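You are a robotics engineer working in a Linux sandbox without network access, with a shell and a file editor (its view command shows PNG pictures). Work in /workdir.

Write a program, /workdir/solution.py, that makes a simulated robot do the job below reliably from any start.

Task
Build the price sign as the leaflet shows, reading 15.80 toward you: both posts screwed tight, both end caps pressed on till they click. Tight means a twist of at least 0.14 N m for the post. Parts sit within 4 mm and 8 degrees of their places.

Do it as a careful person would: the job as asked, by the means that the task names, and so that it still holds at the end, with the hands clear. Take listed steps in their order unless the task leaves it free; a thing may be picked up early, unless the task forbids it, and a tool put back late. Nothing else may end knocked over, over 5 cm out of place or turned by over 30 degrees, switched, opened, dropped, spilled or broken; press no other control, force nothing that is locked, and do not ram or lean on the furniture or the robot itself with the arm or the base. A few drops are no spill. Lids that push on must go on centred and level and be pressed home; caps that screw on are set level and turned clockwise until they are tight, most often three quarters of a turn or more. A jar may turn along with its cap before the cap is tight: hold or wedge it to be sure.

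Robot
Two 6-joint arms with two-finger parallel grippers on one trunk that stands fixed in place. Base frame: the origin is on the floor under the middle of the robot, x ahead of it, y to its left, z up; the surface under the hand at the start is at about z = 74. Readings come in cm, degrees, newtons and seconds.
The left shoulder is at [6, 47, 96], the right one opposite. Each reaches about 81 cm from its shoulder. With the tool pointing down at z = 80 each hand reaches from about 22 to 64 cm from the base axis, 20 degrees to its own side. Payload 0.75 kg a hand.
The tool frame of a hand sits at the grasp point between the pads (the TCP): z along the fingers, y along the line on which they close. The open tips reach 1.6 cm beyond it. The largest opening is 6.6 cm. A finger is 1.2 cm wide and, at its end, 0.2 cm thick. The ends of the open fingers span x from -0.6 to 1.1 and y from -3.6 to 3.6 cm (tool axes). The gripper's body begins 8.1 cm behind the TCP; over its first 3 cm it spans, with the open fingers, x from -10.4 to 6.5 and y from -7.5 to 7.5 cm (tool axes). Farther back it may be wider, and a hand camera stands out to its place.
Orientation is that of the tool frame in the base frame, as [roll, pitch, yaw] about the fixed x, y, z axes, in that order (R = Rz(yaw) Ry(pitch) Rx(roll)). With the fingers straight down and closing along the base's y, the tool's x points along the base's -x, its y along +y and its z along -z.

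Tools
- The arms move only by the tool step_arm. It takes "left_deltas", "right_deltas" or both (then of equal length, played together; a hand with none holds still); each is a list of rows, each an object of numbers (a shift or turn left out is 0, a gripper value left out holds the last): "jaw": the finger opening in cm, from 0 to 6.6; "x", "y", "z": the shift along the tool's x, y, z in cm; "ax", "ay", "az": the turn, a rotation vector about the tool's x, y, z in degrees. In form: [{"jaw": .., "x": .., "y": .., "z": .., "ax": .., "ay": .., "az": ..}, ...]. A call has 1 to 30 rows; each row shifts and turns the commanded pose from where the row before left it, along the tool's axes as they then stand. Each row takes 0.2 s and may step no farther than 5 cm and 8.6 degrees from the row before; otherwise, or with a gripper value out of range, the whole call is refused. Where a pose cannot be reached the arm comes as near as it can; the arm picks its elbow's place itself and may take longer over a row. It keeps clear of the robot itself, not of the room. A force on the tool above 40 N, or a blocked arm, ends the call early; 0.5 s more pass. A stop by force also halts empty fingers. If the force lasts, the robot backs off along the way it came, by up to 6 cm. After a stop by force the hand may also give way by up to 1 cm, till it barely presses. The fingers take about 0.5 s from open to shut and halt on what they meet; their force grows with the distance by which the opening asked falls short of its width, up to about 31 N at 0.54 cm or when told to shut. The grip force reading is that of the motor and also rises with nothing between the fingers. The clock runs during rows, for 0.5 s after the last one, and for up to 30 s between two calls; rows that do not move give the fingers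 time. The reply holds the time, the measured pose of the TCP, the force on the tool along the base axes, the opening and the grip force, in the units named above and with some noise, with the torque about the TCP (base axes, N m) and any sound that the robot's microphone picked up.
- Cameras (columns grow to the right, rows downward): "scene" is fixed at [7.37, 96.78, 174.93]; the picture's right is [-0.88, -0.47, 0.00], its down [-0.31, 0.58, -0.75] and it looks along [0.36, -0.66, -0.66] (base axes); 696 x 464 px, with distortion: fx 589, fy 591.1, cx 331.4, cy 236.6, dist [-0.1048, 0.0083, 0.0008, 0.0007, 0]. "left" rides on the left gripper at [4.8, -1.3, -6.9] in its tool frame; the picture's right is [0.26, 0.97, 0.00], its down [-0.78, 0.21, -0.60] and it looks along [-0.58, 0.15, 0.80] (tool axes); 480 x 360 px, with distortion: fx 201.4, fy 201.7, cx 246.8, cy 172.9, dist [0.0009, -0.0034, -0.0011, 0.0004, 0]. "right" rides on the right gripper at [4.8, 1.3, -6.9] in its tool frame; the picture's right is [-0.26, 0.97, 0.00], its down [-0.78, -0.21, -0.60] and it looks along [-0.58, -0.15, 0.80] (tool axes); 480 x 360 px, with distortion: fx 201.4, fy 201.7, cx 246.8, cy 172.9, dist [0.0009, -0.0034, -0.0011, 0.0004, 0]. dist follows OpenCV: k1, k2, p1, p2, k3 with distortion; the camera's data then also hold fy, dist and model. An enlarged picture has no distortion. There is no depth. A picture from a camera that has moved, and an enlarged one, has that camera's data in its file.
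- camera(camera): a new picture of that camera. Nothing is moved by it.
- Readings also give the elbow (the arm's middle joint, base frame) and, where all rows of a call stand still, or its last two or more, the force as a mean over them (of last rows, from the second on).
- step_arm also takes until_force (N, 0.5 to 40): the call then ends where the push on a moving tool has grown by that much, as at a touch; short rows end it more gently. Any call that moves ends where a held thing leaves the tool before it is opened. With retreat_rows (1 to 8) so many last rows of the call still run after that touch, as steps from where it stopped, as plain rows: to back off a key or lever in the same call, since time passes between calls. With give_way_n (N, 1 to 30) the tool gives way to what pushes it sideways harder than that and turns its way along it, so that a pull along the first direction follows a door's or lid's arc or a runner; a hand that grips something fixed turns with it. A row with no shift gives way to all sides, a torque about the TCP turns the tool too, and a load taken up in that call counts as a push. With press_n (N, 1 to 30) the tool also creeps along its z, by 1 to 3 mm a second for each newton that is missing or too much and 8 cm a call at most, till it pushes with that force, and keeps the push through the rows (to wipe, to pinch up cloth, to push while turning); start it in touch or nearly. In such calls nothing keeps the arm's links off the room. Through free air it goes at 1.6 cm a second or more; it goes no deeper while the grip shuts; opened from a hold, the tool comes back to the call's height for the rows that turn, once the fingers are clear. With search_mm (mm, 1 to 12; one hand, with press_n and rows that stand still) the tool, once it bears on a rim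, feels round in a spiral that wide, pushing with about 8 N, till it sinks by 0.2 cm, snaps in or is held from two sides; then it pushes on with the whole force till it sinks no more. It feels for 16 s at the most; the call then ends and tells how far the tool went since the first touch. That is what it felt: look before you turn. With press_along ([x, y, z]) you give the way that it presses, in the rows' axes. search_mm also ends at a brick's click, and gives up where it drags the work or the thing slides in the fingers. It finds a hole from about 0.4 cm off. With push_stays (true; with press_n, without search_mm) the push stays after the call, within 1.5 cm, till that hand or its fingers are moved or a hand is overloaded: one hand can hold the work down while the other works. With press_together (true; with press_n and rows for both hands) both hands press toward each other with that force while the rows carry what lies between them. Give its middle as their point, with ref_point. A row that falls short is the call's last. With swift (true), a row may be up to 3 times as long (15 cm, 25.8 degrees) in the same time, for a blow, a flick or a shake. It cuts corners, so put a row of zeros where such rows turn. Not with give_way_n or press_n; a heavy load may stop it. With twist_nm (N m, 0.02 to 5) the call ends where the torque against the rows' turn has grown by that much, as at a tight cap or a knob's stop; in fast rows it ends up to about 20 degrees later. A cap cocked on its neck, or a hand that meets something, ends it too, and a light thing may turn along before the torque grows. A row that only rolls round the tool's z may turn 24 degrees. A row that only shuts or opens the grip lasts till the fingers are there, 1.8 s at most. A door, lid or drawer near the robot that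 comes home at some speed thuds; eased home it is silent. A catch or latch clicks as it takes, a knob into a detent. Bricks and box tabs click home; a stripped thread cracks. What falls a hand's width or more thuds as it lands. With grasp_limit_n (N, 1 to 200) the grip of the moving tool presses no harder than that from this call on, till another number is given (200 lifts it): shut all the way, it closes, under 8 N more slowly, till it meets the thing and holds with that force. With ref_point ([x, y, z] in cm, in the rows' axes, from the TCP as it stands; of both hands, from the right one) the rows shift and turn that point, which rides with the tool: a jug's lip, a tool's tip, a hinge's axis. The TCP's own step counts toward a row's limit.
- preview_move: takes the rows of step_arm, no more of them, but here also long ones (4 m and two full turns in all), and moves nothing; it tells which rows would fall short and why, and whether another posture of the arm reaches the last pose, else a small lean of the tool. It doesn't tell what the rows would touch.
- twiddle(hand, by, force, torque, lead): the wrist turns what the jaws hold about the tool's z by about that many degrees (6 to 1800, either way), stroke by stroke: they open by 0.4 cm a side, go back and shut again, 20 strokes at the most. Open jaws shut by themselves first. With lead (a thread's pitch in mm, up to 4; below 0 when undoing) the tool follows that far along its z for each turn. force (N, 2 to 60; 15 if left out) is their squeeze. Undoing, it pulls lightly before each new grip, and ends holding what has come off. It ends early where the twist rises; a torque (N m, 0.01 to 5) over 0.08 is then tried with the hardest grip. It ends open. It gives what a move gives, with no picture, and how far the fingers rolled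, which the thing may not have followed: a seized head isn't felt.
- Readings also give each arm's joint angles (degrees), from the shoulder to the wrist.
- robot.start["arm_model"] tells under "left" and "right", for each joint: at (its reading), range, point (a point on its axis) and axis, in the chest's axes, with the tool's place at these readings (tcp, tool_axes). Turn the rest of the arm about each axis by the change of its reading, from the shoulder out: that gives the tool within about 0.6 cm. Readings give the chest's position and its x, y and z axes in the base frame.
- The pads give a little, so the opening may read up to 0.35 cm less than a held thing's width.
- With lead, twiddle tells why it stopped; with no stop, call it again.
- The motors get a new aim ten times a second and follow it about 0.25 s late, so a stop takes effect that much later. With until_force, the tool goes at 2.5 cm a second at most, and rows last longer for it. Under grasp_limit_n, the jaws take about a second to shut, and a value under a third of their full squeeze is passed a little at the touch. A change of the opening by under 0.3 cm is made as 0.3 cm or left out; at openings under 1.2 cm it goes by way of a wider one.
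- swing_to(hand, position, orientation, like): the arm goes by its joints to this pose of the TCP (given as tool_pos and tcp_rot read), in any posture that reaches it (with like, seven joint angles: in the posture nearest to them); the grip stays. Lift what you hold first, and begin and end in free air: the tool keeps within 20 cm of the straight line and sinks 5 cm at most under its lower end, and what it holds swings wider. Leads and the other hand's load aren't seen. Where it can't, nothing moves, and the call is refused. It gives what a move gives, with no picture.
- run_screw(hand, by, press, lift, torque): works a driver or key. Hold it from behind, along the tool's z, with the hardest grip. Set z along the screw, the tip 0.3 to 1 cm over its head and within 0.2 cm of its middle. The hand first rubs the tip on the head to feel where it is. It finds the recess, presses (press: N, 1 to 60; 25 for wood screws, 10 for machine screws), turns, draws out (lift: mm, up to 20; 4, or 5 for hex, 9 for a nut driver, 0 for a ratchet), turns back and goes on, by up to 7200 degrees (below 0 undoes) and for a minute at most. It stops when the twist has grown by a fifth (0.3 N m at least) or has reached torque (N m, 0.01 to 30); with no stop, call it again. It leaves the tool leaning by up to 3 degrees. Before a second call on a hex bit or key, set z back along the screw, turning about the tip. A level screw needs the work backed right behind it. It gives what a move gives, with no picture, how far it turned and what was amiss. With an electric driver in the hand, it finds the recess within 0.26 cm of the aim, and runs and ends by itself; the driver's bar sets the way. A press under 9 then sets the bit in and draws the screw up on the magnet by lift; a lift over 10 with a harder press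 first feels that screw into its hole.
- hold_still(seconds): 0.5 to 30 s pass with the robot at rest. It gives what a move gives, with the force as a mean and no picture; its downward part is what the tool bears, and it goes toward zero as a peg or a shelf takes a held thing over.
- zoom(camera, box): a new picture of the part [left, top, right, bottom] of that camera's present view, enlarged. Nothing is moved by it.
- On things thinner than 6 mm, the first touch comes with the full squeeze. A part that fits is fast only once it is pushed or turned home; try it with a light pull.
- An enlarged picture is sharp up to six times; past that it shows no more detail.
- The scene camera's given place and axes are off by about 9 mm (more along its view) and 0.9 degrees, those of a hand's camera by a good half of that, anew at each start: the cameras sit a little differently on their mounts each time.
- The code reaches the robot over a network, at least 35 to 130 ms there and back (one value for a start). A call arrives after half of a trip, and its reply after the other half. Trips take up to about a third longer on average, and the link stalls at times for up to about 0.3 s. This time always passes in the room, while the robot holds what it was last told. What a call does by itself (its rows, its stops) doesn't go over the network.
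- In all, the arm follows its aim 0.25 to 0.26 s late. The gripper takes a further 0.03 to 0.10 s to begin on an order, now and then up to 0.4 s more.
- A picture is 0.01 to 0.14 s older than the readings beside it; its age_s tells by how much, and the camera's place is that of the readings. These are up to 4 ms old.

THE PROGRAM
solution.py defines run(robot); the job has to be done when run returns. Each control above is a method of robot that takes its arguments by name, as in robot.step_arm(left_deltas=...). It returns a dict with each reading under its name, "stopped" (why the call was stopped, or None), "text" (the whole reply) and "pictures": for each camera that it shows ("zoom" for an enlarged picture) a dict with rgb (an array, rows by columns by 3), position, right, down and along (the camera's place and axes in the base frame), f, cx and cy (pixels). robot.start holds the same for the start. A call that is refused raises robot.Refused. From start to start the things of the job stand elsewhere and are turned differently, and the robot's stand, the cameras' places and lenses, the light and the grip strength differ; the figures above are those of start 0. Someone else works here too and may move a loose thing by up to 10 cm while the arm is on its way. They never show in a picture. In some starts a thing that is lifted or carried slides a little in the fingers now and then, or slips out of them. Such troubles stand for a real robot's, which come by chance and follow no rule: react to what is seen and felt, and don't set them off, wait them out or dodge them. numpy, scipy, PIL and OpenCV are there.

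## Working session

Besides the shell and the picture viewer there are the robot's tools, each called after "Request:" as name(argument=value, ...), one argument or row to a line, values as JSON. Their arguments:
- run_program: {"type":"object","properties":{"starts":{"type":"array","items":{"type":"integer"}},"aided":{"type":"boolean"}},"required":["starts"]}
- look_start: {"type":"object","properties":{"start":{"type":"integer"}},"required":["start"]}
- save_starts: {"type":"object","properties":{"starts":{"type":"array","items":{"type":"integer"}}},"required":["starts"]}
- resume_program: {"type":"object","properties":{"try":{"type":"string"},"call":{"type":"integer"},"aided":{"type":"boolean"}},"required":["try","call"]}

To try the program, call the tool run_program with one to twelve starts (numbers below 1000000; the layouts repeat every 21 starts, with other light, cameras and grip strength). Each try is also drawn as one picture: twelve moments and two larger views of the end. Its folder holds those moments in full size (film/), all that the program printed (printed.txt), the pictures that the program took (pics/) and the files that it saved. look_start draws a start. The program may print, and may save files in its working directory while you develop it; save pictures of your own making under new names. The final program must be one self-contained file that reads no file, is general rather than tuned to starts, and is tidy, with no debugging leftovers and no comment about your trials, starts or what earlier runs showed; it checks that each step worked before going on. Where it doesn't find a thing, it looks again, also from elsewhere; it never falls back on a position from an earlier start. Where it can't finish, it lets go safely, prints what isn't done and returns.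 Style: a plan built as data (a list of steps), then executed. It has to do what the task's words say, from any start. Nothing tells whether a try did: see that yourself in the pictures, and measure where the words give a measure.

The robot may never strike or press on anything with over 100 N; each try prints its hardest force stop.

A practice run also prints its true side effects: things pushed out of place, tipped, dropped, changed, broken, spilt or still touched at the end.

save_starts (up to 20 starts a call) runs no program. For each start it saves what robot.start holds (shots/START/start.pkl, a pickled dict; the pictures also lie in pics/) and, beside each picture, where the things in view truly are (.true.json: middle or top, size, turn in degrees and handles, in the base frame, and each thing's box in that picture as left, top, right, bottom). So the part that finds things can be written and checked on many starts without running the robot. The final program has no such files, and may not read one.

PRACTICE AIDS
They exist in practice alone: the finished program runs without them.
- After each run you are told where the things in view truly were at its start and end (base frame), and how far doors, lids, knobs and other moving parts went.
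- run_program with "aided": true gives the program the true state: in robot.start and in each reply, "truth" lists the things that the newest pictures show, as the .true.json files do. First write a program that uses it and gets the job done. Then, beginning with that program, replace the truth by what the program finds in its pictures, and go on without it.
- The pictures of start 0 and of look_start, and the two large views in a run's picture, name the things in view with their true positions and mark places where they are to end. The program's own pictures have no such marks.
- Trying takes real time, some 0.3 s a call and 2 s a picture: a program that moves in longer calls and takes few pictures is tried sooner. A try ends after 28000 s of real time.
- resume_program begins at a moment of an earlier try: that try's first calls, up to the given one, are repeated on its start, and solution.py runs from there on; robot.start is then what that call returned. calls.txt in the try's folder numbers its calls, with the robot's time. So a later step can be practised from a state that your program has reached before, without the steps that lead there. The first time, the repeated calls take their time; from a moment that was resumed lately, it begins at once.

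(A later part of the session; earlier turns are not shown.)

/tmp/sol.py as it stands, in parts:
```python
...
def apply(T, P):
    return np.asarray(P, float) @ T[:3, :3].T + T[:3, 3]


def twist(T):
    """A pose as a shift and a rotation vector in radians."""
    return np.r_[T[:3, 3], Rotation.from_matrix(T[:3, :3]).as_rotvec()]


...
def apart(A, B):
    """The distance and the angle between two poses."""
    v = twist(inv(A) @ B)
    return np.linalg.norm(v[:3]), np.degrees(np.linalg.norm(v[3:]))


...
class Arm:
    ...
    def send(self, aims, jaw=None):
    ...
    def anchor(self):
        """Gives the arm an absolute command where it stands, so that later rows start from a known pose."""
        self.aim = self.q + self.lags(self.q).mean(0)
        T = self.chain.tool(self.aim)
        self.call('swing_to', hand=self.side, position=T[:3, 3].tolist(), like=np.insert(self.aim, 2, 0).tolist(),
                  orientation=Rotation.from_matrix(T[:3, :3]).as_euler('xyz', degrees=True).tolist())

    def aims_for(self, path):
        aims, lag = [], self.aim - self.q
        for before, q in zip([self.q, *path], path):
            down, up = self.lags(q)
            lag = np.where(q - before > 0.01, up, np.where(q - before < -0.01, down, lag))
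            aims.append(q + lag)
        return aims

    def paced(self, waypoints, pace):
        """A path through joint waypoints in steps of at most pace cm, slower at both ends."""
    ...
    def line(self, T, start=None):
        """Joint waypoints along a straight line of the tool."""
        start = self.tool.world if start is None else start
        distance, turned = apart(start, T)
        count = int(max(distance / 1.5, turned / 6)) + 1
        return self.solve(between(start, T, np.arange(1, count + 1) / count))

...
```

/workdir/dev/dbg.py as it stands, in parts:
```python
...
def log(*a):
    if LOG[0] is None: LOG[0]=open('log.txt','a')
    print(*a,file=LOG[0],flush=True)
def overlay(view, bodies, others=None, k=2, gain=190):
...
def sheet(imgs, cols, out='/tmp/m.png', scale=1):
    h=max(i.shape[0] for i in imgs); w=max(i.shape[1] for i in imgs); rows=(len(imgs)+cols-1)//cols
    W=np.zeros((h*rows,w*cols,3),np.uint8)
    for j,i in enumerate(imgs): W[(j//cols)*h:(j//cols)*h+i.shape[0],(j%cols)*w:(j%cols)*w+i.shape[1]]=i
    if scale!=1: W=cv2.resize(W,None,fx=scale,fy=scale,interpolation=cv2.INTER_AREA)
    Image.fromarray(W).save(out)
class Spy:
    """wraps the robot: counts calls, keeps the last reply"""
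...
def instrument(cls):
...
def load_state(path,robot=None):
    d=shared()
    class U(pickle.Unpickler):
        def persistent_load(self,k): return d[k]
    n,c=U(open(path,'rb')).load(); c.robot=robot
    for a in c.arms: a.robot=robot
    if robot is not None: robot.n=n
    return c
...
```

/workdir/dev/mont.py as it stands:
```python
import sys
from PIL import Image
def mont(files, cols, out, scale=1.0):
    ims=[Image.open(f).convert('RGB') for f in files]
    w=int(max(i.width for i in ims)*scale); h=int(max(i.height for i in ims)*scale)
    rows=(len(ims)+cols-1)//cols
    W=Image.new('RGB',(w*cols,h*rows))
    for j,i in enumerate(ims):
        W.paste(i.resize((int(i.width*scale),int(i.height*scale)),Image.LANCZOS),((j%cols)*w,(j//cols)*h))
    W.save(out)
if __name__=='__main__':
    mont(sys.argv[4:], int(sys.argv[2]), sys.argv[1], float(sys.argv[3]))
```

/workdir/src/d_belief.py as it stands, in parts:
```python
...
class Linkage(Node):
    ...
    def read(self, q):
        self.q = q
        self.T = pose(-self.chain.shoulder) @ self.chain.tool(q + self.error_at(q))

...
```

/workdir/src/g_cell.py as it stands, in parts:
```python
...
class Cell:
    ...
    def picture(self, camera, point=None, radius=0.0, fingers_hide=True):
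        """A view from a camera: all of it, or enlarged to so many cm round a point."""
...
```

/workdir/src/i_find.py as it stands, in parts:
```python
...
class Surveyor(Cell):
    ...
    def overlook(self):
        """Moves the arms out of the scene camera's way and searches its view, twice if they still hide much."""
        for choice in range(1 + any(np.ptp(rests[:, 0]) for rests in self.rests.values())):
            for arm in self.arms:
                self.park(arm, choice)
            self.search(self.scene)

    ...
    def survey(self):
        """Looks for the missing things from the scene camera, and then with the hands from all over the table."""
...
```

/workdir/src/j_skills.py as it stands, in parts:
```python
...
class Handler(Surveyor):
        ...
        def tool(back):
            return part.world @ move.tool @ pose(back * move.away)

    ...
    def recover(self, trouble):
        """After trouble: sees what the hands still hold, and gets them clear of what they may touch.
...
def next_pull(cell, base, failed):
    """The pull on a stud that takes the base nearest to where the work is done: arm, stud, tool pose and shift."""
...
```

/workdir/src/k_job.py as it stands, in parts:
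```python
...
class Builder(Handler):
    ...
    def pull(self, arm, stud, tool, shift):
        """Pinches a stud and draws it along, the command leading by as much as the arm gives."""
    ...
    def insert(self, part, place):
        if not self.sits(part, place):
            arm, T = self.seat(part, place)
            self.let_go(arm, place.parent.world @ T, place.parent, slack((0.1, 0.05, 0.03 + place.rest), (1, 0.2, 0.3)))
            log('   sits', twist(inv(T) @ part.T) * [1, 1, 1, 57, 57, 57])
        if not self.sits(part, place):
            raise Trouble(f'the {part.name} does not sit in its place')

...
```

```bash
cd /workdir; grep "  pull\|TROUBLE\|stopped in" runs/050_start321/log.txt | cut -c1-170 | head -40; echo; grep "jaw\|TROUBLE\|^## [5-9]\|examine.*post" runs/050_start319/log.txt | cut -c1-150 | sed -n 5,50p
```

```text
!! TROUBLE draw the base within reach : the base is not where it was
  [278 step_arm] {} stopped in row 12 (left hand): the held thing left the tool; the commanded pose is now the | ['time_s: 417.5']
  pull left -9.0 [-8.88 -5.61 -0.  ] pred err [-2.87  1.81  0.   -0.01  0.01 -7.09] [64.99  9.81 74.  ] -88.12205920641846
  [296 step_arm] {} stopped in row 5 (left hand): the held thing left the tool; the commanded pose is now the  | ['time_s: 435.9']
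  pull left -9.0 [-8.87 -5.62 -0.  ] pred err [-1.12  0.77 -0.   -0.01  0.02 -4.04] [64.05  9.5  74.  ] -84.24214996664779
  pull left -9.0 [-5.91 -3.75 -0.  ] pred err [-0.97 -0.36 -0.   -0.01  0.   -1.22] [59.63  5.21 74.  ] -61.260510465739756
  [332 step_arm] {} stopped in row 7 (left hand): the held thing left the tool; the commanded pose is now the  | ['time_s: 482.7']
  pull left -9.0 [-13.3    4.38  -0.02] pred err [ 1.33  0.72  0.   -0.    0.   -3.79] [59.4   5.32 74.01] -60.24424839410309
  [348 step_arm] {} stopped in row 7 (left hand): the held thing left the tool; the commanded pose is now the  | ['time_s: 497.9']
  pull left -9.0 [-13.31   4.35  -0.02] pred err [ 1.41  0.7   0.   -0.    0.01 -3.91] [59.16  5.42 74.01] -59.399343836844906
  [370 step_arm] {} stopped in row 5 (right hand): the held thing left the tool; the commanded pose is now the | ['time_s: 525.0']
  [373 step_arm] {} stopped in row 1 (right hand): the force on the tool passed its limit at 40 N (the reading | ['time_s: 527.4', 'stops so far: 1, the hardest at 40 N']
  pull right 9.0 [-13.61   3.26   0.01] pred err [ 0.98  0.38  0.    0.01 -0.    1.56] [59.06  5.38 74.01] -59.53219981349591
  [387 step_arm] {} stopped in row 6 (right hand): the held thing left the tool; the commanded pose is now the | ['time_s: 539.5', 'stops so far: 1, the hardest at 40 N']
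  pull right 9.0 [-13.61   3.28   0.01] pred err [1.64 0.72 0.   0.   0.   3.16] [59.12  5.39 74.01] -59.31819883191229
  [411 step_arm] {} stopped in row 8 (left hand): the held thing left the tool; the commanded pose is now the  | ['time_s: 568.4', 'stops so far: 1, the hardest at 40 N']
  pull left -9.0 [-13.31   4.34  -0.02] pred err [ 1.26  0.78  0.   -0.   -0.   -3.79] [58.84  5.55 74.01] -57.87346082790575
  [434 step_arm] {} stopped in row 4 (right hand): the held thing left the tool; the commanded pose is now the | ['time_s: 595.9', 'stops so far: 1, the hardest at 40 N']
  pull right 9.0 [-13.65   3.13   0.01] pred err [1.42 0.73 0.   0.   0.   2.16] [58.78  5.53 74.01] -57.88647439764664
  [454 step_arm] {} stopped in row 9 (left hand): the held thing left the tool; the commanded pose is now the  | ['time_s: 621.8', 'stops so far: 1, the hardest at 40 N']
  pull left -9.0 [-13.32   4.31  -0.02] pred err [ 1.63  0.69  0.   -0.   -0.   -3.85] [58.48  5.71 74.01] -56.491125351958644
  [478 step_arm] {} stopped in row 6 (right hand): the held thing left the tool; the commanded pose is now the | ['time_s: 650.6', 'stops so far: 1, the hardest at 40 N']
  pull right 9.0 [-13.68   2.98   0.01] pred err [1.97 0.6  0.   0.   0.   2.66] [58.43  5.68 74.01] -56.57973651280146
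  [502 step_arm] {} stopped in row 8 (left hand): the held thing left the tool; the commanded pose is now the  | ['time_s: 679.8', 'stops so far: 1, the hardest at 40 N']
  pull left -9.0 [-13.33   4.27  -0.02] pred err [ 1.39  0.64  0.    0.    0.   -3.61] [58.25  5.82 74.01] -55.59405104319369
  [517 step_arm] {} stopped in row 6 (left hand): the held thing left the tool; the commanded pose is now the  | ['time_s: 693.8', 'stops so far: 1, the hardest at 40 N']
  pull left -9.0 [-13.35   4.21  -0.02] pred err [ 1.3   0.65  0.   -0.    0.   -3.51] [58.1   5.88 74.01] -55.09518156099098
  [538 step_arm] {} stopped in row 6 (right hand): the held thing left the tool; the commanded pose is now the | ['time_s: 720.1', 'stops so far: 1, the hardest at 40 N']
!! TROUBLE draw the base within reach : the base is not where it was
  [564 step_arm] {} stopped in row 7 (left hand): the held thing left the tool; the commanded pose is now the  | ['time_s: 752.0', 'stops so far: 1, the hardest at 40 N']
  pull left -9.0 [-13.35   4.22  -0.  ] pred err [ 1.5   0.72  0.   -0.01  0.   -3.56] [58.    5.95 74.  ] -54.65040574254857
  [578 step_arm] {} stopped in row 6 (left hand): the held thing left the tool; the commanded pose is now the  | ['time_s: 765.6', 'stops so far: 1, the hardest at 40 N']
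  pull left -9.0 [-13.37   4.17  -0.  ] pred err [ 1.26  0.68  0.   -0.    0.01 -3.65] [57.98  5.94 74.  ] -54.575744474891806
  [599 step_arm] {} stopped in row 3 (right hand): the held thing left the tool; the commanded pose is now the | ['time_s: 791.0', 'stops so far: 1, the hardest at 40 N']
  pull right 9.0 [-13.72   2.77   0.  ] pred err [ 0.65  0.02  0.    0.01  0.01 -0.12] [57.91  5.87 74.  ] -54.730963259384815
  [615 step_arm] {} stopped in row 5 (right hand): the held thing left the tool; the commanded pose is now the | ['time_s: 804.0', 'stops so far: 1, the hardest at 40 N']
  pull right 9.0 [-13.72   2.8    0.  ] pred err [1.26 0.52 0.   0.   0.   2.25] [58.01  5.96 74.  ] -54.26278508878688
  [637 step_arm] {} stopped in row 9 (left hand): the held thing left the tool; the commanded pose is now the  | ['time_s: 832.0', 'stops so far: 1, the hardest at 40 N']
  pull left -9.0 [-13.36   4.18  -0.01] pred err [ 1.52  0.72  0.   -0.    0.   -3.59] [57.56  6.23 74.  ] -52.59428442280948
  [651 step_arm] {} stopped in row 7 (left hand): the held thing left the tool; the commanded pose is now the  | ['time_s: 845.6', 'stops so far: 1, the hardest at 40 N']

## 5 lay the left cap ready call 113 cpu 20 wall 182
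   jaw 2.08 2.2 lean 0.37977562003630727 skew 0.0 q [ 38.  41.  87.   1.  52. 136.] at [0.26 0.15 2.15]
## 6 lay the right cap ready call 135 cpu 23 wall 208
   jaw 2.08 2.2 lean 7.473912257860253 skew 0.0 q [ 44.  33. 105.  12.  44.  68.] at [0.42 0.11 2.1 ]
## 7 lay the left post ready call 154 cpu 27 wall 232
   jaw 2.4 2.5 lean 0.25222934616090176 skew 0.0 q [  2.  25. 120.   2.  34. 123.] at [0.95 0.   3.9 ]
!! TROUBLE lay the left post ready : the left arm was stopped: stopped in row 5 (left hand): the held thing left the tool; the commanded pose is now t
   examine left post scene [42.04 44.71 75.25] -26.0 -0.0 [0.87 0.69 0.42 0.49 0.48 0.67 0.68 0.74]
   examine left post left [41.69 44.58 75.25] 108.0 0.0 [0.8  0.73 0.78 0.82 0.67 0.78 0.57 0.76 0.79 0.79]
   jaw 2.4 2.5 lean 0.29282228985457365 skew 0.0 q [  2.  25. 120.   1.  35. 124.] at [0.95 0.   3.9 ]
!! TROUBLE lay the left post ready : the left arm was stopped: stopped in row 5 (left hand): the held thing left the tool; the commanded pose is now t
   examine left post scene [42.14 44.61 75.25] 150.0 0.0 [0.76 0.35 0.54 0.45 0.43 0.58 0.55 0.47]
   examine left post left [41.64 44.83 75.25] 110.0 -0.0 [0.7  0.69 0.63 0.7  0.7  0.65 0.6  0.46 0.71 0.65]
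   examine left post left [41.67 44.4  75.24] 109.0 0.0 [0.68 0.64 0.65 0.67 0.66 0.61 0.45 0.47 0.65 0.68]
   examine left post left [41.94 44.58 75.25] 123.0 0.0 [0.82 0.71 0.83 0.67 0.39 0.53 0.7  0.43 0.8  0.82]
   jaw 2.4 2.5 lean 7.678964078877422 skew 7.951386703658792e-16 q [ -1.  24. 123.  15.  30. 107.] at [ 0.9  -0.    3.78]
   jaw 2.4 2.5 lean 44.98423741251186 skew 0.0 q [  31.   41.  104.   49.   63. -143.] at [0.88 0.   4.66]
## 8 lay the right post ready call 246 cpu 64 wall 407
   jaw 2.4 2.5 lean 44.98884002033168 skew 0.0 q [  22.   34.  123.   98.   37. -142.] at [0.88 0.   4.66]
!! TROUBLE lay the right post ready : the right arm was stopped: stopped in row 13 (right hand): the held thing left the tool; the commanded pose is n
   examine right post scene [ 22.95 -11.12  75.25] -162.0 -0.0 [0.76 0.99 0.64 0.91 0.52 0.93 0.92 0.52 0.94 0.99]
   examine right post right [ 22.92 -11.14  75.3 ] -163.0 -0.0 [0.97 0.87 0.76 0.97 0.54 0.61 0.69 0.97 0.97 0.97]
   jaw 2.4 2.5 lean 16.712748829444198 skew 0.0 q [ 58.  30. 112.  25.  31.  -5.] at [ 1.33 -0.36  2.28]
!! TROUBLE lay the right post ready : the right arm was stopped: stopped in row 7 (right hand): the held thing left the tool; the commanded pose is no
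   examine right post scene [ 24.51 -12.81  75.26] 36.0 0.0 [0.59 0.99 0.57 0.46 0.69 0.98 0.53 0.62 0.98 0.98]
   examine right post right [ 24.48 -12.83  75.28] 125.0 0.0 [0.97 0.86 0.96 0.96 0.75 0.75 0.54 0.56 0.97 0.97]
   jaw 2.4 2.5 lean 21.370422481574288 skew 0.0 q [ 52.  25. 125.  44.  27. 132.] at [ 1.18 -0.32  6.44]
## 9 lay the frame ready call 324 cpu 118 wall 577
   jaw 2.75 2.8 lean 0.10237701860253393 skew 0.0 q [  48.   50.   70.   -2.   61. -120.] at [-0.9   0.    2.25]
   jaw 2.4 2.5 lean 0.030816224038514896 skew 0.0 q [  9.   8. 133.   2.  38.   3.] at [0.08 0.29 7.75]
!! TROUBLE screw the left post tight : test drop
   examine left post scene [35.48 13.08 80.17] -90.0 1.0 [0.19 0.22]
   examine left post left [35.69 13.1  80.21] -91.0 1.0 [0. 0.]
   examine left post left [18.63 -2.94 75.26] -100.0 -0.0 [0.53 0.54 0.46 0.54]
   examine left post left [35.65 13.1  80.26] -90.0 1.0 [0. 0.]
   examine left post right [35.65 13.08 80.26] -90.0 1.0 [0. 0.]
   examine left post right [35.68 13.02 80.16] -90.0 1.0 [0. 0.]
   examine left post right [93.21 52.59 78.8 ] 15.0 1.0 [0. 0. 0. 0.]
   examine left post right [98.12 59.63 75.45] -173.0 -0.0 [0.   0.21 0.23 0.23 0.19 0.23 0.25 0.74 0.21 0.73]
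!! TROUBLE screw the left post tight : the left post is out of reach
!! TROUBLE screw the left post tight : the left post is out of reach
!! TROUBLE screw the left post tight : the left post is out of reach
!! TROUBLE screw the left post tight : the left post is out of reach
!! TROUBLE screw the left post tight : the left post is out of reach
!! TROUBLE screw the left post tight : the left post is out of reach
!! TROUBLE screw the left post tight : the left post is out of reach
```

```bash
cd /workdir; grep "  pull\|TROUBLE\|  drag" runs/050_start321/log.txt | cut -c1-140 | tail -32; for f in runs/04[679]_start*/log.txt runs/050_start*/log.txt; do python3 - $f <<'E'
import sys,re
t=open(sys.argv[1]).read(); a=t.find('draw the base within reach call'); b=t.find('##',a)
s=t[a:b]; print(sys.argv[1][5:17],s.count('  pull'),s.count('left the tool'),s.count('40 N (')+s.count('blocked'),end=' | ')
E
done
```

```text
  pull left -9.0 [-13.37   4.17  -0.  ] pred err [ 1.26  0.68  0.   -0.    0.01 -3.65] [57.98  5.94 74.  ] -54.575744474891806
  pull right 9.0 [-13.72   2.77   0.  ] pred err [ 0.65  0.02  0.    0.01  0.01 -0.12] [57.91  5.87 74.  ] -54.730963259384815
  pull right 9.0 [-13.72   2.8    0.  ] pred err [1.26 0.52 0.   0.   0.   2.25] [58.01  5.96 74.  ] -54.26278508878688
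  pull left -9.0 [-13.36   4.18  -0.01] pred err [ 1.52  0.72  0.   -0.    0.   -3.59] [57.56  6.23 74.  ] -52.59428442280948
  pull left -9.0 [-13.4    4.06  -0.01] pred err [ 1.56  0.65  0.   -0.    0.   -3.46] [57.33  6.31 74.  ] -52.081112405818565
  pull left -9.0 [-13.41   4.02  -0.01] pred err [ 1.52  0.69  0.   -0.    0.   -3.58] [57.25  6.36 74.  ] -51.79923780045295
  pull right 9.0 [-11.48   8.01   0.  ] pred err [ 0.04 -0.02 -0.   -0.    0.01  0.07] [57.11  6.15 74.  ] -51.300401616767076
  pull left -9.0 [-13.35   4.21  -0.01] pred err [ 1.46  0.67  0.   -0.    0.   -3.2 ] [57.03  6.41 74.  ] -51.32133831806297
  pull right 9.0 [-11.52   7.96   0.  ] pred err [ 0.84  0.1  -0.   -0.01  0.    0.97] [56.89  6.23 74.  ] -51.28452461224915
  pull right 9.0 [-13.79   2.42   0.  ] pred err [1.67 0.48 0.   0.   0.   2.33] [56.93  6.31 74.  ] -51.608426555401515
  pull left -9.0 [-13.4    4.04  -0.01] pred err [ 1.54  0.77  0.   -0.    0.   -3.76] [56.73  6.53 74.  ] -50.33826188859731
  pull left 9.0 [-2.06 -0.4   0.  ] pred err [ 0.21  1.28 -0.    0.    0.01  7.07] [56.64  6.48 74.  ] -50.04273793425967
   drag [-0.32  0.07  0.14] [-1.21 -0.26 -0.47] [ 31.1 -14.3  -3.6] 0.75
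   drag [ 0.23 -0.09  0.44] [-1.37 -0.19 -0.78] [ 29.5 -12.9  -7. ] 0.75
  pull left -9.0 [-13.41   4.    -0.01] pred err [ 1.92  0.13  0.    0.   -0.   -2.11] [52.18  8.51 74.01] -42.123380241594674
!! TROUBLE draw the base within reach : the base could not be drawn within reach
  pull left 9.0 [-13.22  -4.61   0.  ] pred err [ 0.06 -0.   -0.    0.    0.01 -0.24] [52.19  8.54 74.01] -42.14706984915725
   drag [-0.61 -0.58  0.03] [-2.53 -2.26 -0.18] [25.  -5.3 -4.6] 0.75
   drag [ 0.07 -0.12  0.08] [-2.57 -2.17 -0.23] [18.1 -1.6 -3.1] 0.75
  pull left 9.0 [-13.21  -4.62   0.  ] pred err [ 1.15  0.26 -0.    0.    0.    2.3 ] [48.23  7.16 74.01] -60.23270105822816
   drag [-0.57 -0.44 -0.05] [-2.62 -1.95 -0.1 ] [ 23.1  -4.8 -10.3] 0.75
   drag [-0.32 -0.23 -0.03] [-2.4  -1.79 -0.08] [24.  -5.2 -9.7] 0.75
   drag [ 0.15 -0.01 -0.03] [-2.51 -1.78 -0.07] [ 17.9  -2.  -10.3] 0.73
   drag [ 0.33  0.1  -0.01] [-2.74 -1.86 -0.06] [18.3  1.6 -8.7] 0.73
   drag [ 0.12 -0.14  0.04] [-2.83 -1.76 -0.08] [15.4  3.2 -1.7] 0.75
  pull left 9.0 [-13.44  -3.9    0.  ] pred err [ 0.41 -0.16 -0.    0.    0.    2.57] [40.45  4.06 74.02] -96.12522622575834
   drag [-0.2   0.45 -0.1 ] [-1.58 -1.08 -0.16] [23.  -2.8 -6.4] 0.75
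   drag [-0.08  0.12 -0.06] [-1.52 -1.16 -0.12] [19.5  0.2 -7.2] 0.75
  pull left -9.0 [-5.41 -0.51 -0.03] pred err [-0.16 -0.09 -0.   -0.    0.   -1.02] [37.23  3.86 74.02] -81.55513924732819
   drag [-0.26 -0.2   0.06] [-1.75  0.62 -0.32] [22.8 11.9 -6.6] 0.75
  pull right 9.0 [-2.56 -0.45 -0.  ] pred err [-0.04 -0.02  0.    0.   -0.    0.35] [35.66  3.33 74.02] -89.13954234641828
!! TROUBLE screw the right post tight : test drop
046_start231 6 3 0 | 046_start234 10 3 1 | 046_start238 5 2 0 | 046_start239 6 2 2 | 046_start242 7 1 3 | 046_start246 4 0 1 | 046_start247 4 0 1 | 046_start248 7 3 0 | 047_start235 5 1 1 | 047_start238 4 1 0 | 047_start247 5 0 1 | 047_start249 0 0 0 | 047_start250 0 0 0 | 047_start253 7 2 2 | 047_start254 10 6 2 | 047_start257 6 3 0 | 047_start261 5 1 1 | 047_start262 7 4 0 | 047_start265 4 0 0 | 047_start266 8 3 1 | 049_start284 6 1 2 | 049_start296 9 0 5 | 049_start298 5 0 1 | 049_start299 5 2 0 | 049_start301 4 2 0 | 049_start303 4 0 0 | 049_start304 8 6 0 | 049_start305 10 7 0 | 049_start307 4 0 1 | 049_start308 6 2 2 | 049_start309 3 2 1 | 049_start312 3 2 0 | 050_start315 4 2 0 | 050_start317 10 2 6 | 050_start319 6 1 2 | 050_start321 32 27 2 | 050_start323 9 6 0 | 050_start325 8 4 0 | 050_start327 5 2 1 | 050_start346 5 3 0 | 
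```

```bash
cd /workdir; sed -n 1,75p src/c_kinematics.py
```

```text
from b_shapes import *
# ---------------------------------------------------------------- the arms' kinematics and bulk

UPPER_ARM, FOREARM, HAND = np.array([5.955, 0, 30.0]), 30.0, 19.98
LEAST, MOST = np.array([-120, -80, 20, -150, 12, -170]), np.array([120, 68, 155, 150, 122, 170])
DOWN = turn(Y, 180)
TIP = np.array([0.3, 0, 1.6])
OPEN = 6.6
# Sections of a finger: x from and to, inner and outer face beyond half the opening, z.
FINGER = np.array([(-2.2, 2.0, 0.7, 2.8, -7.3), (-2.85, 2.9, 0.6, 2.75, -5.2), (-2.36, 1.92, 0.47, 2.5, -3.7),
                   (-1.8, 1.68, 0.37, 2.1, -2.6), (-0.93, 1.25, 0.2, 1.13, -0.6), (-0.18, 0.8, 0.0, 0.15, 1.6)])
PALM = Shape('black', [slab(5.2, 15.2, -9.9, -7.3, 0.3), slab(5.3, 4.8, -20, -9.9, -0.6), slab(7.8, 4.8, -13.8, -9.7, -7.8)])
LIMB = Shape('black', lathes=[(0, 0, [(-3, 4.2), (32, 4.2)])], step=2)
PEDESTAL = Shape('black', lathes=[(0, 0, [(-22, 9), (3, 9)])], step=2)
TRUNK = Shape('black', [slab(30, 40, TABLE, 150, -5)], step=5)
PLATFORM = Shape('black', [slab(15, 10, TABLE, 83.4, 10, y) for y in range(-55, 60, 10)], step=5)


def finger_shape(side, sections):
    rows = [(x0, x1, *sorted((side * a, side * b)), z) for x0, x1, a, b, z in sections]
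    return Shape('black', list(zip(rows, rows[1:])), step=0.08)


def finger_points(heights, across):
    """Points on both fingers: x, y with the jaws shut, z, and the side to which they open."""
    points = []
    for z in heights:
        x0, x1, inner, outer = (np.interp(z, FINGER[:, 4], FINGER[:, k]) for k in range(4))
        points += [(x, side * u, z, side) for side in (-1, 1) for u in (inner, outer) for x in np.linspace(x0, x1, across(z))]
    return points


def roomy_hand():
    """Spheres (x, y, z, radius, side) that cover the gripper, with a margin that grows away from the tips."""
    spheres = [(x, y, -8.6, 2.0) for x in (-1, 1.6) for y in np.linspace(-6.3, 6.3, 7)]
    spheres += [(5.2, 0, -8.2, 2.6), (-1.3, 0, -11.5, 3.8), (-5.5, 0, -12, 2.8), (-9.3, -0.9, -11.7, 2.8),
                (-9.3, 0.9, -11.7, 2.8), (0, 0, -15, 3.8)]
    fingers = finger_points((1.6, 1.0, 0.3, -0.5, -1.4, -2.3, -3.2, -4.2, -5.2, -6.4), lambda z: 2 if z > 0 else 3)
    return np.array([(*sphere, 0) for sphere in spheres] + [(x, y, z, 0.12 + 0.05 * (1.6 - z), side) for x, y, z, side in fingers])


def exact_hand(sign):
    """The same for points right on the gripper's surface; sign tells the left one from the right one."""
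    camera = Shape('black', [slab(2.3, 2.4, -9.4, -6.9, 5.35, -1.3 * sign)])
    fingers = finger_points(np.arange(1.6, -7.3, -0.8), lambda z: 2 if z > 0 else 4)
    palm = [*PALM.skin, *camera.skin, *np.linspace((0.3, -7, -7.3), (0.3, 7, -7.3), 11)]
    return np.array([(*p, 0, 0) for p in palm] + [(x, y, z, 0, side) for x, y, z, side in fingers])


ROOMY_HAND = roomy_hand()


def hand_spheres(jaw, hand=ROOMY_HAND):
    """A hand's spheres (x, y, z, radius) at an opening, or at each of an array of them."""
    return hand[:, :4] + np.multiply.outer(np.divide(jaw, 2), hand[:, 4:] * (0, 1, 0, 0))


class Chain:
    """The joints of one arm. Angles and poses may be arrays of them."""

    def __init__(self, side):
        self.sign = 1 if side == 'left' else -1
        self.shoulder = np.array([6.0, 47.0 * self.sign, 96.0])
        self.sense = np.array([-self.sign, 1, 1, -self.sign, 1, -self.sign])

    def frames(self, q):
        """The poses of the upper arm, the forearm, the wrist and the tool."""
        a = np.moveaxis(q * self.sense, -1, 0)
        upper = pose(self.shoulder) @ turn(Z, a[0]) @ turn(Y, a[1])
        fore = upper @ pose(UPPER_ARM) @ turn(Y, a[2])
        wrist = fore @ pose(FOREARM * Z) @ turn(Z, a[3]) @ turn(Y, a[4])
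        return upper, fore, wrist, wrist @ pose(HAND * Z) @ turn(Z, a[5])

    def tool(self, q):
        return self.frames(q)[3]
```

```bash
cd /workdir; grep -n "^## 17\|saved s17" runs/050_start321/log.txt; cat > solution.py <<'E'
import sys; sys.path.insert(0,'/workdir/dev')
from drive import *
def run(robot):
    robot=Spy(robot); instrument(Cell)
    c=load_state(glob.glob('/workdir/runs/050_start321/s17.pkl')[0],robot)
    for a in c.arms: a.read(robot.start); a.anchor()
    c.overlook(); failed=[]; n=[0]
    og=Arm.glide
    def glide(s,T,pace=1.2):
        if pace!=0.4: return og(s,T,pace)
        T0=s.tool.world; path=s.paced(s.line(T),0.5); aims=s.aims_for(path); imgs=[]
        B=c.base.world
        log('   grip axes x',T0[:3,0],'y',T0[:3,1],'z',T0[:3,2],'q',s.q.round(),'goal',T[:3,3]-T0[:3,3])
        try:
            for k,a in enumerate([s.aim]+aims):
                if k: s.send([a])
                D=s.tool.world; tip=apply(D,TIP)-apply(T0,TIP)
                log('      tip',tip,'in tool',tip@T0[:3,:3],'rot',twist(inv(T0)@D)[3:]*57,'jaw',s.jaw,'F',s.force)
                if k%2==0 and k<9: imgs.append(overlay(c.picture(s.camera,apply(s.tool.world,TIP),2.0),[],k=1))
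        finally:
            imgs.append(overlay(c.picture(s.camera,apply(s.tool.world,TIP),2.0),[],k=1))
            n[0]+=1; sheet(imgs,6,f'pull{n[0]}.png',0.6)
    Arm.glide=glide
    for k in range(5):
        try:
            before,(arm,stud,tool,shift)=c.base.world,next_pull(c,c.base,failed)
            c.pull(arm,stud,tool,shift*min(1,6.9/np.linalg.norm(shift)))
            failed=failed+[(arm,stud[0])] if apart(before,c.base.world)[0]<0.5 else []
        except Trouble as t:
            log('!!',t); c.recover(t); c.survey()
E
```

```text
125:== saved s17 at call 252
126:## 17 draw the base within reach call 252 cpu 53 wall 398
```

Request:
resume_program(
  try="050_start321",
  call=252,
  aided=true,
)

```text
start 321: the program ran to its end; ended at 503 s after 136 calls; force stops 0; side effects: none; picture: runs/051_start321/film.png
truly, at the start (base frame, cm): sign frame middle [36.2, -11.3, 79.5], turned -63.0 degrees; figure one tile middle [56.5, 31.9, 77.6], turned -90.0 degrees; figure five tile middle [63.5, 42.7, 77.6], turned -90.0 degrees; point tile middle [56.5, 37.3, 77.6], turned -90.0 degrees; figure eight tile middle [56.5, 48.1, 77.6], turned -90.0 degrees; figure zero tile middle [63.5, 48.1, 77.6], turned -90.0 degrees; top rail middle [54.5, -20.3, 75.4], turned -73.0 degrees; offer card middle [69.0, -20.0, 78.1], turned -90.0 degrees; post middle [41.7, 24.6, 75.2], turned -158.0 degrees; post middle [53.9, 6.7, 75.2], turned 122.0 degrees; end cap middle [49.6, 21.3, 75.1], turned -98.0 degrees; end cap middle [42.2, 9.3, 75.1], turned -180.0 degrees; figure nine tile middle [63.5, 31.9, 77.6], turned -90.0 degrees; figure three tile middle [56.5, 42.7, 77.6], turned -90.0 degrees; figure six tile middle [63.5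, 37.3, 77.6], turned -90.0 degrees; sign base middle [65.0, 10.0, 75.2], turned -90.0 degrees
truly, at the end (base frame, cm): sign frame middle [50.8, -34.3, 79.5], turned -53.0 degrees; figure one tile middle [56.5, 31.9, 77.6], turned -90.0 degrees; figure five tile middle [63.5, 42.7, 77.6], turned -90.0 degrees; point tile middle [56.5, 37.3, 77.6], turned -90.0 degrees; figure eight tile middle [56.5, 48.1, 77.6], turned -90.0 degrees; figure zero tile middle [63.5, 48.1, 77.6], turned -90.0 degrees; top rail middle [54.9, -29.6, 75.4], turned 128.0 degrees; offer card middle [69.0, -20.0, 78.1], turned -90.0 degrees; post middle [36.6, 34.0, 78.8], turned 69.0 degrees; post middle [27.3, -21.3, 78.8], turned 94.0 degrees; end cap middle [37.7, 54.4, 75.1], turned 99.0 degrees; end cap middle [43.3, -37.4, 75.1], turned -130.0 degrees; sign base middle [63.8, 9.9, 75.2], turned -84.0 degrees; figure nine tile middle [63.5, 31.9, 77.6], turned -90.0 degrees; figure six tile middle [63.5, 37.3, 77.6], turned -90.0 degrees; figure three tile middle [56.5, 42.7, 77.6], turned -90.0 degrees
```

```bash
cd /workdir; grep -v "^  v\|ends base\|examine" runs/051_start321/log.txt | cut -c1-190 | head -70; ls runs/051_start321/*.png; rm -f /tmp/m.png; python3 dev/mont.py /tmp/m.png 1 1 runs/051_start321/pull[1-5].png
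```

```text
!! the base is not where it was
   grip axes x [-0.38  0.79 -0.49] y [0.83 0.52 0.2 ] z [ 0.41 -0.33 -0.85] q [ 22.  56.  60.  17.  36. -47.] goal [-4.95 -4.76 -0.17]
      tip [0. 0. 0.] in tool [0. 0. 0.] rot [0. 0. 0.] jaw 0.86 F [-17.1   6.3   5.2]
      tip [-0.02  0.02  0.  ] in tool [ 0.02 -0.01 -0.02] rot [-0.42  0.12 -0.22] jaw 0.86 F [26.8 -8.4 -8.5]
      tip [-0.04  0.02  0.02] in tool [ 0.02 -0.02 -0.03] rot [-0.76 -0.06 -0.32] jaw 0.86 F [31.3 -9.6 -9.4]
      tip [-0.06  0.07  0.07] in tool [ 0.04 -0.   -0.11] rot [-1.05 -0.23 -0.52] jaw 0.86 F [ 31.6  -7.4 -11. ]
      tip [-0.29  0.13  0.21] in tool [ 0.11 -0.12 -0.34] rot [-1.28 -0.23 -0.58] jaw 0.81 F [32.3 -6.3 -9.5]
      tip [-0.47  0.16  0.29] in tool [ 0.16 -0.25 -0.5 ] rot [-1.56 -0.21 -0.74] jaw 0.79 F [31.6 -4.1 -9.1]
      tip [-0.58  0.16  0.34] in tool [ 0.18 -0.33 -0.58] rot [-1.74 -0.1  -0.88] jaw 0.77 F [26.5 -0.4 -7.3]
      tip [-0.62  0.15  0.36] in tool [ 0.18 -0.36 -0.61] rot [-1.97  0.03 -1.11] jaw 0.77 F [31.3 -0.3 -7.2]
  [291 step_arm] {} stopped in row 1 (left hand): the held thing left the tool; the commanded pose is now the  | ['time_s: 423.8']
  pull left -9.0 [-5.83 -3.69 -0.  ] pred err [-2.49  1.37  0.   -0.01 -0.   -5.18] [65.06  9.83 74.  ] -88.28292529838063
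   grip axes x [-0.38  0.79 -0.49] y [0.83 0.53 0.2 ] z [ 0.42 -0.32 -0.85] q [ 22.  56.  61.  16.  35. -45.] goal [-4.94 -4.73 -0.17]
      tip [0. 0. 0.] in tool [0. 0. 0.] rot [0. 0. 0.] jaw 0.86 F [-23.2   9.7   5.3]
      tip [-0.02  0.01 -0.01] in tool [ 0.02 -0.01 -0.  ] rot [-0.24 -0.09 -0.09] jaw 0.88 F [26.4 -9.8 -7.9]
      tip [-0.03  0.03 -0.  ] in tool [ 0.04 -0.01 -0.02] rot [-0.57  0.01 -0.15] jaw 0.88 F [29.5 -9.8 -9.2]
      tip [-0.09  0.15  0.16] in tool [ 0.08  0.04 -0.22] rot [-0.95 -0.06 -0.32] jaw 0.84 F [ 31.6  -8.9 -10.4]
      tip [-0.19  0.23  0.24] in tool [ 0.14  0.01 -0.36] rot [-1.32 -0.04 -0.47] jaw 0.81 F [32.1 -6.8 -8.4]
      tip [-0.38  0.23  0.29] in tool [ 0.19 -0.13 -0.48] rot [-1.55 -0.03 -0.54] jaw 0.79 F [30.6 -4.6 -8.9]
      tip [-0.52  0.21  0.35] in tool [ 0.19 -0.25 -0.58] rot [-1.83 -0.02 -0.7 ] jaw 0.77 F [31.7 -2.6 -7.8]
  [317 step_arm] {} stopped in row 1 (left hand): the held thing left the tool; the commanded pose is now the  | ['time_s: 442.6']
!! the base is not where it was
   grip axes x [-0.39  0.78 -0.49] y [0.82 0.53 0.2 ] z [ 0.42 -0.32 -0.85] q [ 22.  55.  63.  16.  34. -45.] goal [-4.93 -4.71 -0.16]
      tip [0. 0. 0.] in tool [0. 0. 0.] rot [0. 0. 0.] jaw 0.88 F [-12.1   5.4   5.9]
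      tip [-0.02 -0.01  0.  ] in tool [-0.   -0.02 -0.01] rot [-0.62 -0.08 -0.25] jaw 0.88 F [29.5 -9.6 -9.3]
      tip [-0.06  0.07  0.07] in tool [ 0.05  0.   -0.11] rot [-0.85 -0.06 -0.32] jaw 0.86 F [30.4 -8.8 -9.8]
      tip [-0.08  0.11  0.1 ] in tool [ 0.06  0.01 -0.15] rot [-1.23 -0.14 -0.49] jaw 0.86 F [32.1 -7.8 -9.9]
      tip [-0.25  0.15  0.25] in tool [ 0.1  -0.08 -0.37] rot [-1.46 -0.14 -0.57] jaw 0.81 F [31.3 -5.6 -8.4]
      tip [-0.45  0.18  0.3 ] in tool [ 0.17 -0.21 -0.5 ] rot [-1.59 -0.13 -0.64] jaw 0.79 F [31.  -4.7 -8.3]
      tip [-0.53  0.19  0.33] in tool [ 0.19 -0.26 -0.57] rot [-1.86 -0.02 -0.78] jaw 0.79 F [30.5 -2.4 -7.8]
      tip [-0.8   0.14  0.4 ] in tool [ 0.22 -0.5  -0.72] rot [-2.08  0.   -1.02] jaw 0.77 F [30.8 -1.1 -7.5]
      tip [-0.88  0.12  0.48] in tool [ 0.2  -0.56 -0.81] rot [-2.36 -0.11 -1.02] jaw 0.77 F [31.1  0.2 -7. ]
  [354 step_arm] {} stopped in row 1 (left hand): the held thing left the tool; the commanded pose is now the  | ['time_s: 476.6']
  pull left -9.0 [-5.82 -3.71 -0.  ] pred err [-2.37  1.27 -0.   -0.02  0.01 -6.13] [64.37  9.77 74.  ] -85.65857866607678
   grip axes x [-0.08  0.87 -0.49] y [0.96 0.21 0.2 ] z [ 0.28 -0.45 -0.85] q [ 19.  57.  59.  32.  44. -77.] goal [-5.22 -2.62 -0.29]
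      tip [0. 0. 0.] in tool [0. 0. 0.] rot [0. 0. 0.] jaw 0.86 F [18.4 -7.7 -1.2]
      tip [-0.02 -0.   -0.02] in tool [ 0.01 -0.02  0.02] rot [-0.2   0.03 -0.16] jaw 0.86 F [26.5 -7.3 -1.2]
      tip [-0.13  0.12  0.15] in tool [ 0.04 -0.07 -0.21] rot [-1.03 -0.01 -0.4 ] jaw 0.84 F [33.2 -9.8 -3.7]
      tip [-0.33  0.17  0.24] in tool [ 0.06 -0.23 -0.37] rot [-1.31  0.02 -0.55] jaw 0.79 F [31.4 -7.1 -9.1]
      tip [-0.51  0.17  0.3 ] in tool [ 0.05 -0.4  -0.47] rot [-1.65  0.03 -0.61] jaw 0.77 F [31.5 -5.5 -8. ]
  [381 step_arm] {} stopped in row 1 (left hand): the held thing left the tool; the commanded pose is now the  | ['time_s: 497.2']
  pull left -9.0 [-6.73 -1.52 -0.  ] pred err [-1.    0.94 -0.   -0.    0.01 -4.45] [64.08  9.83 74.  ] -84.91433062558633
runs/051_start321/film.png
runs/051_start321/pull1.png
runs/051_start321/pull2.png
runs/051_start321/pull3.png
runs/051_start321/pull4.png
```

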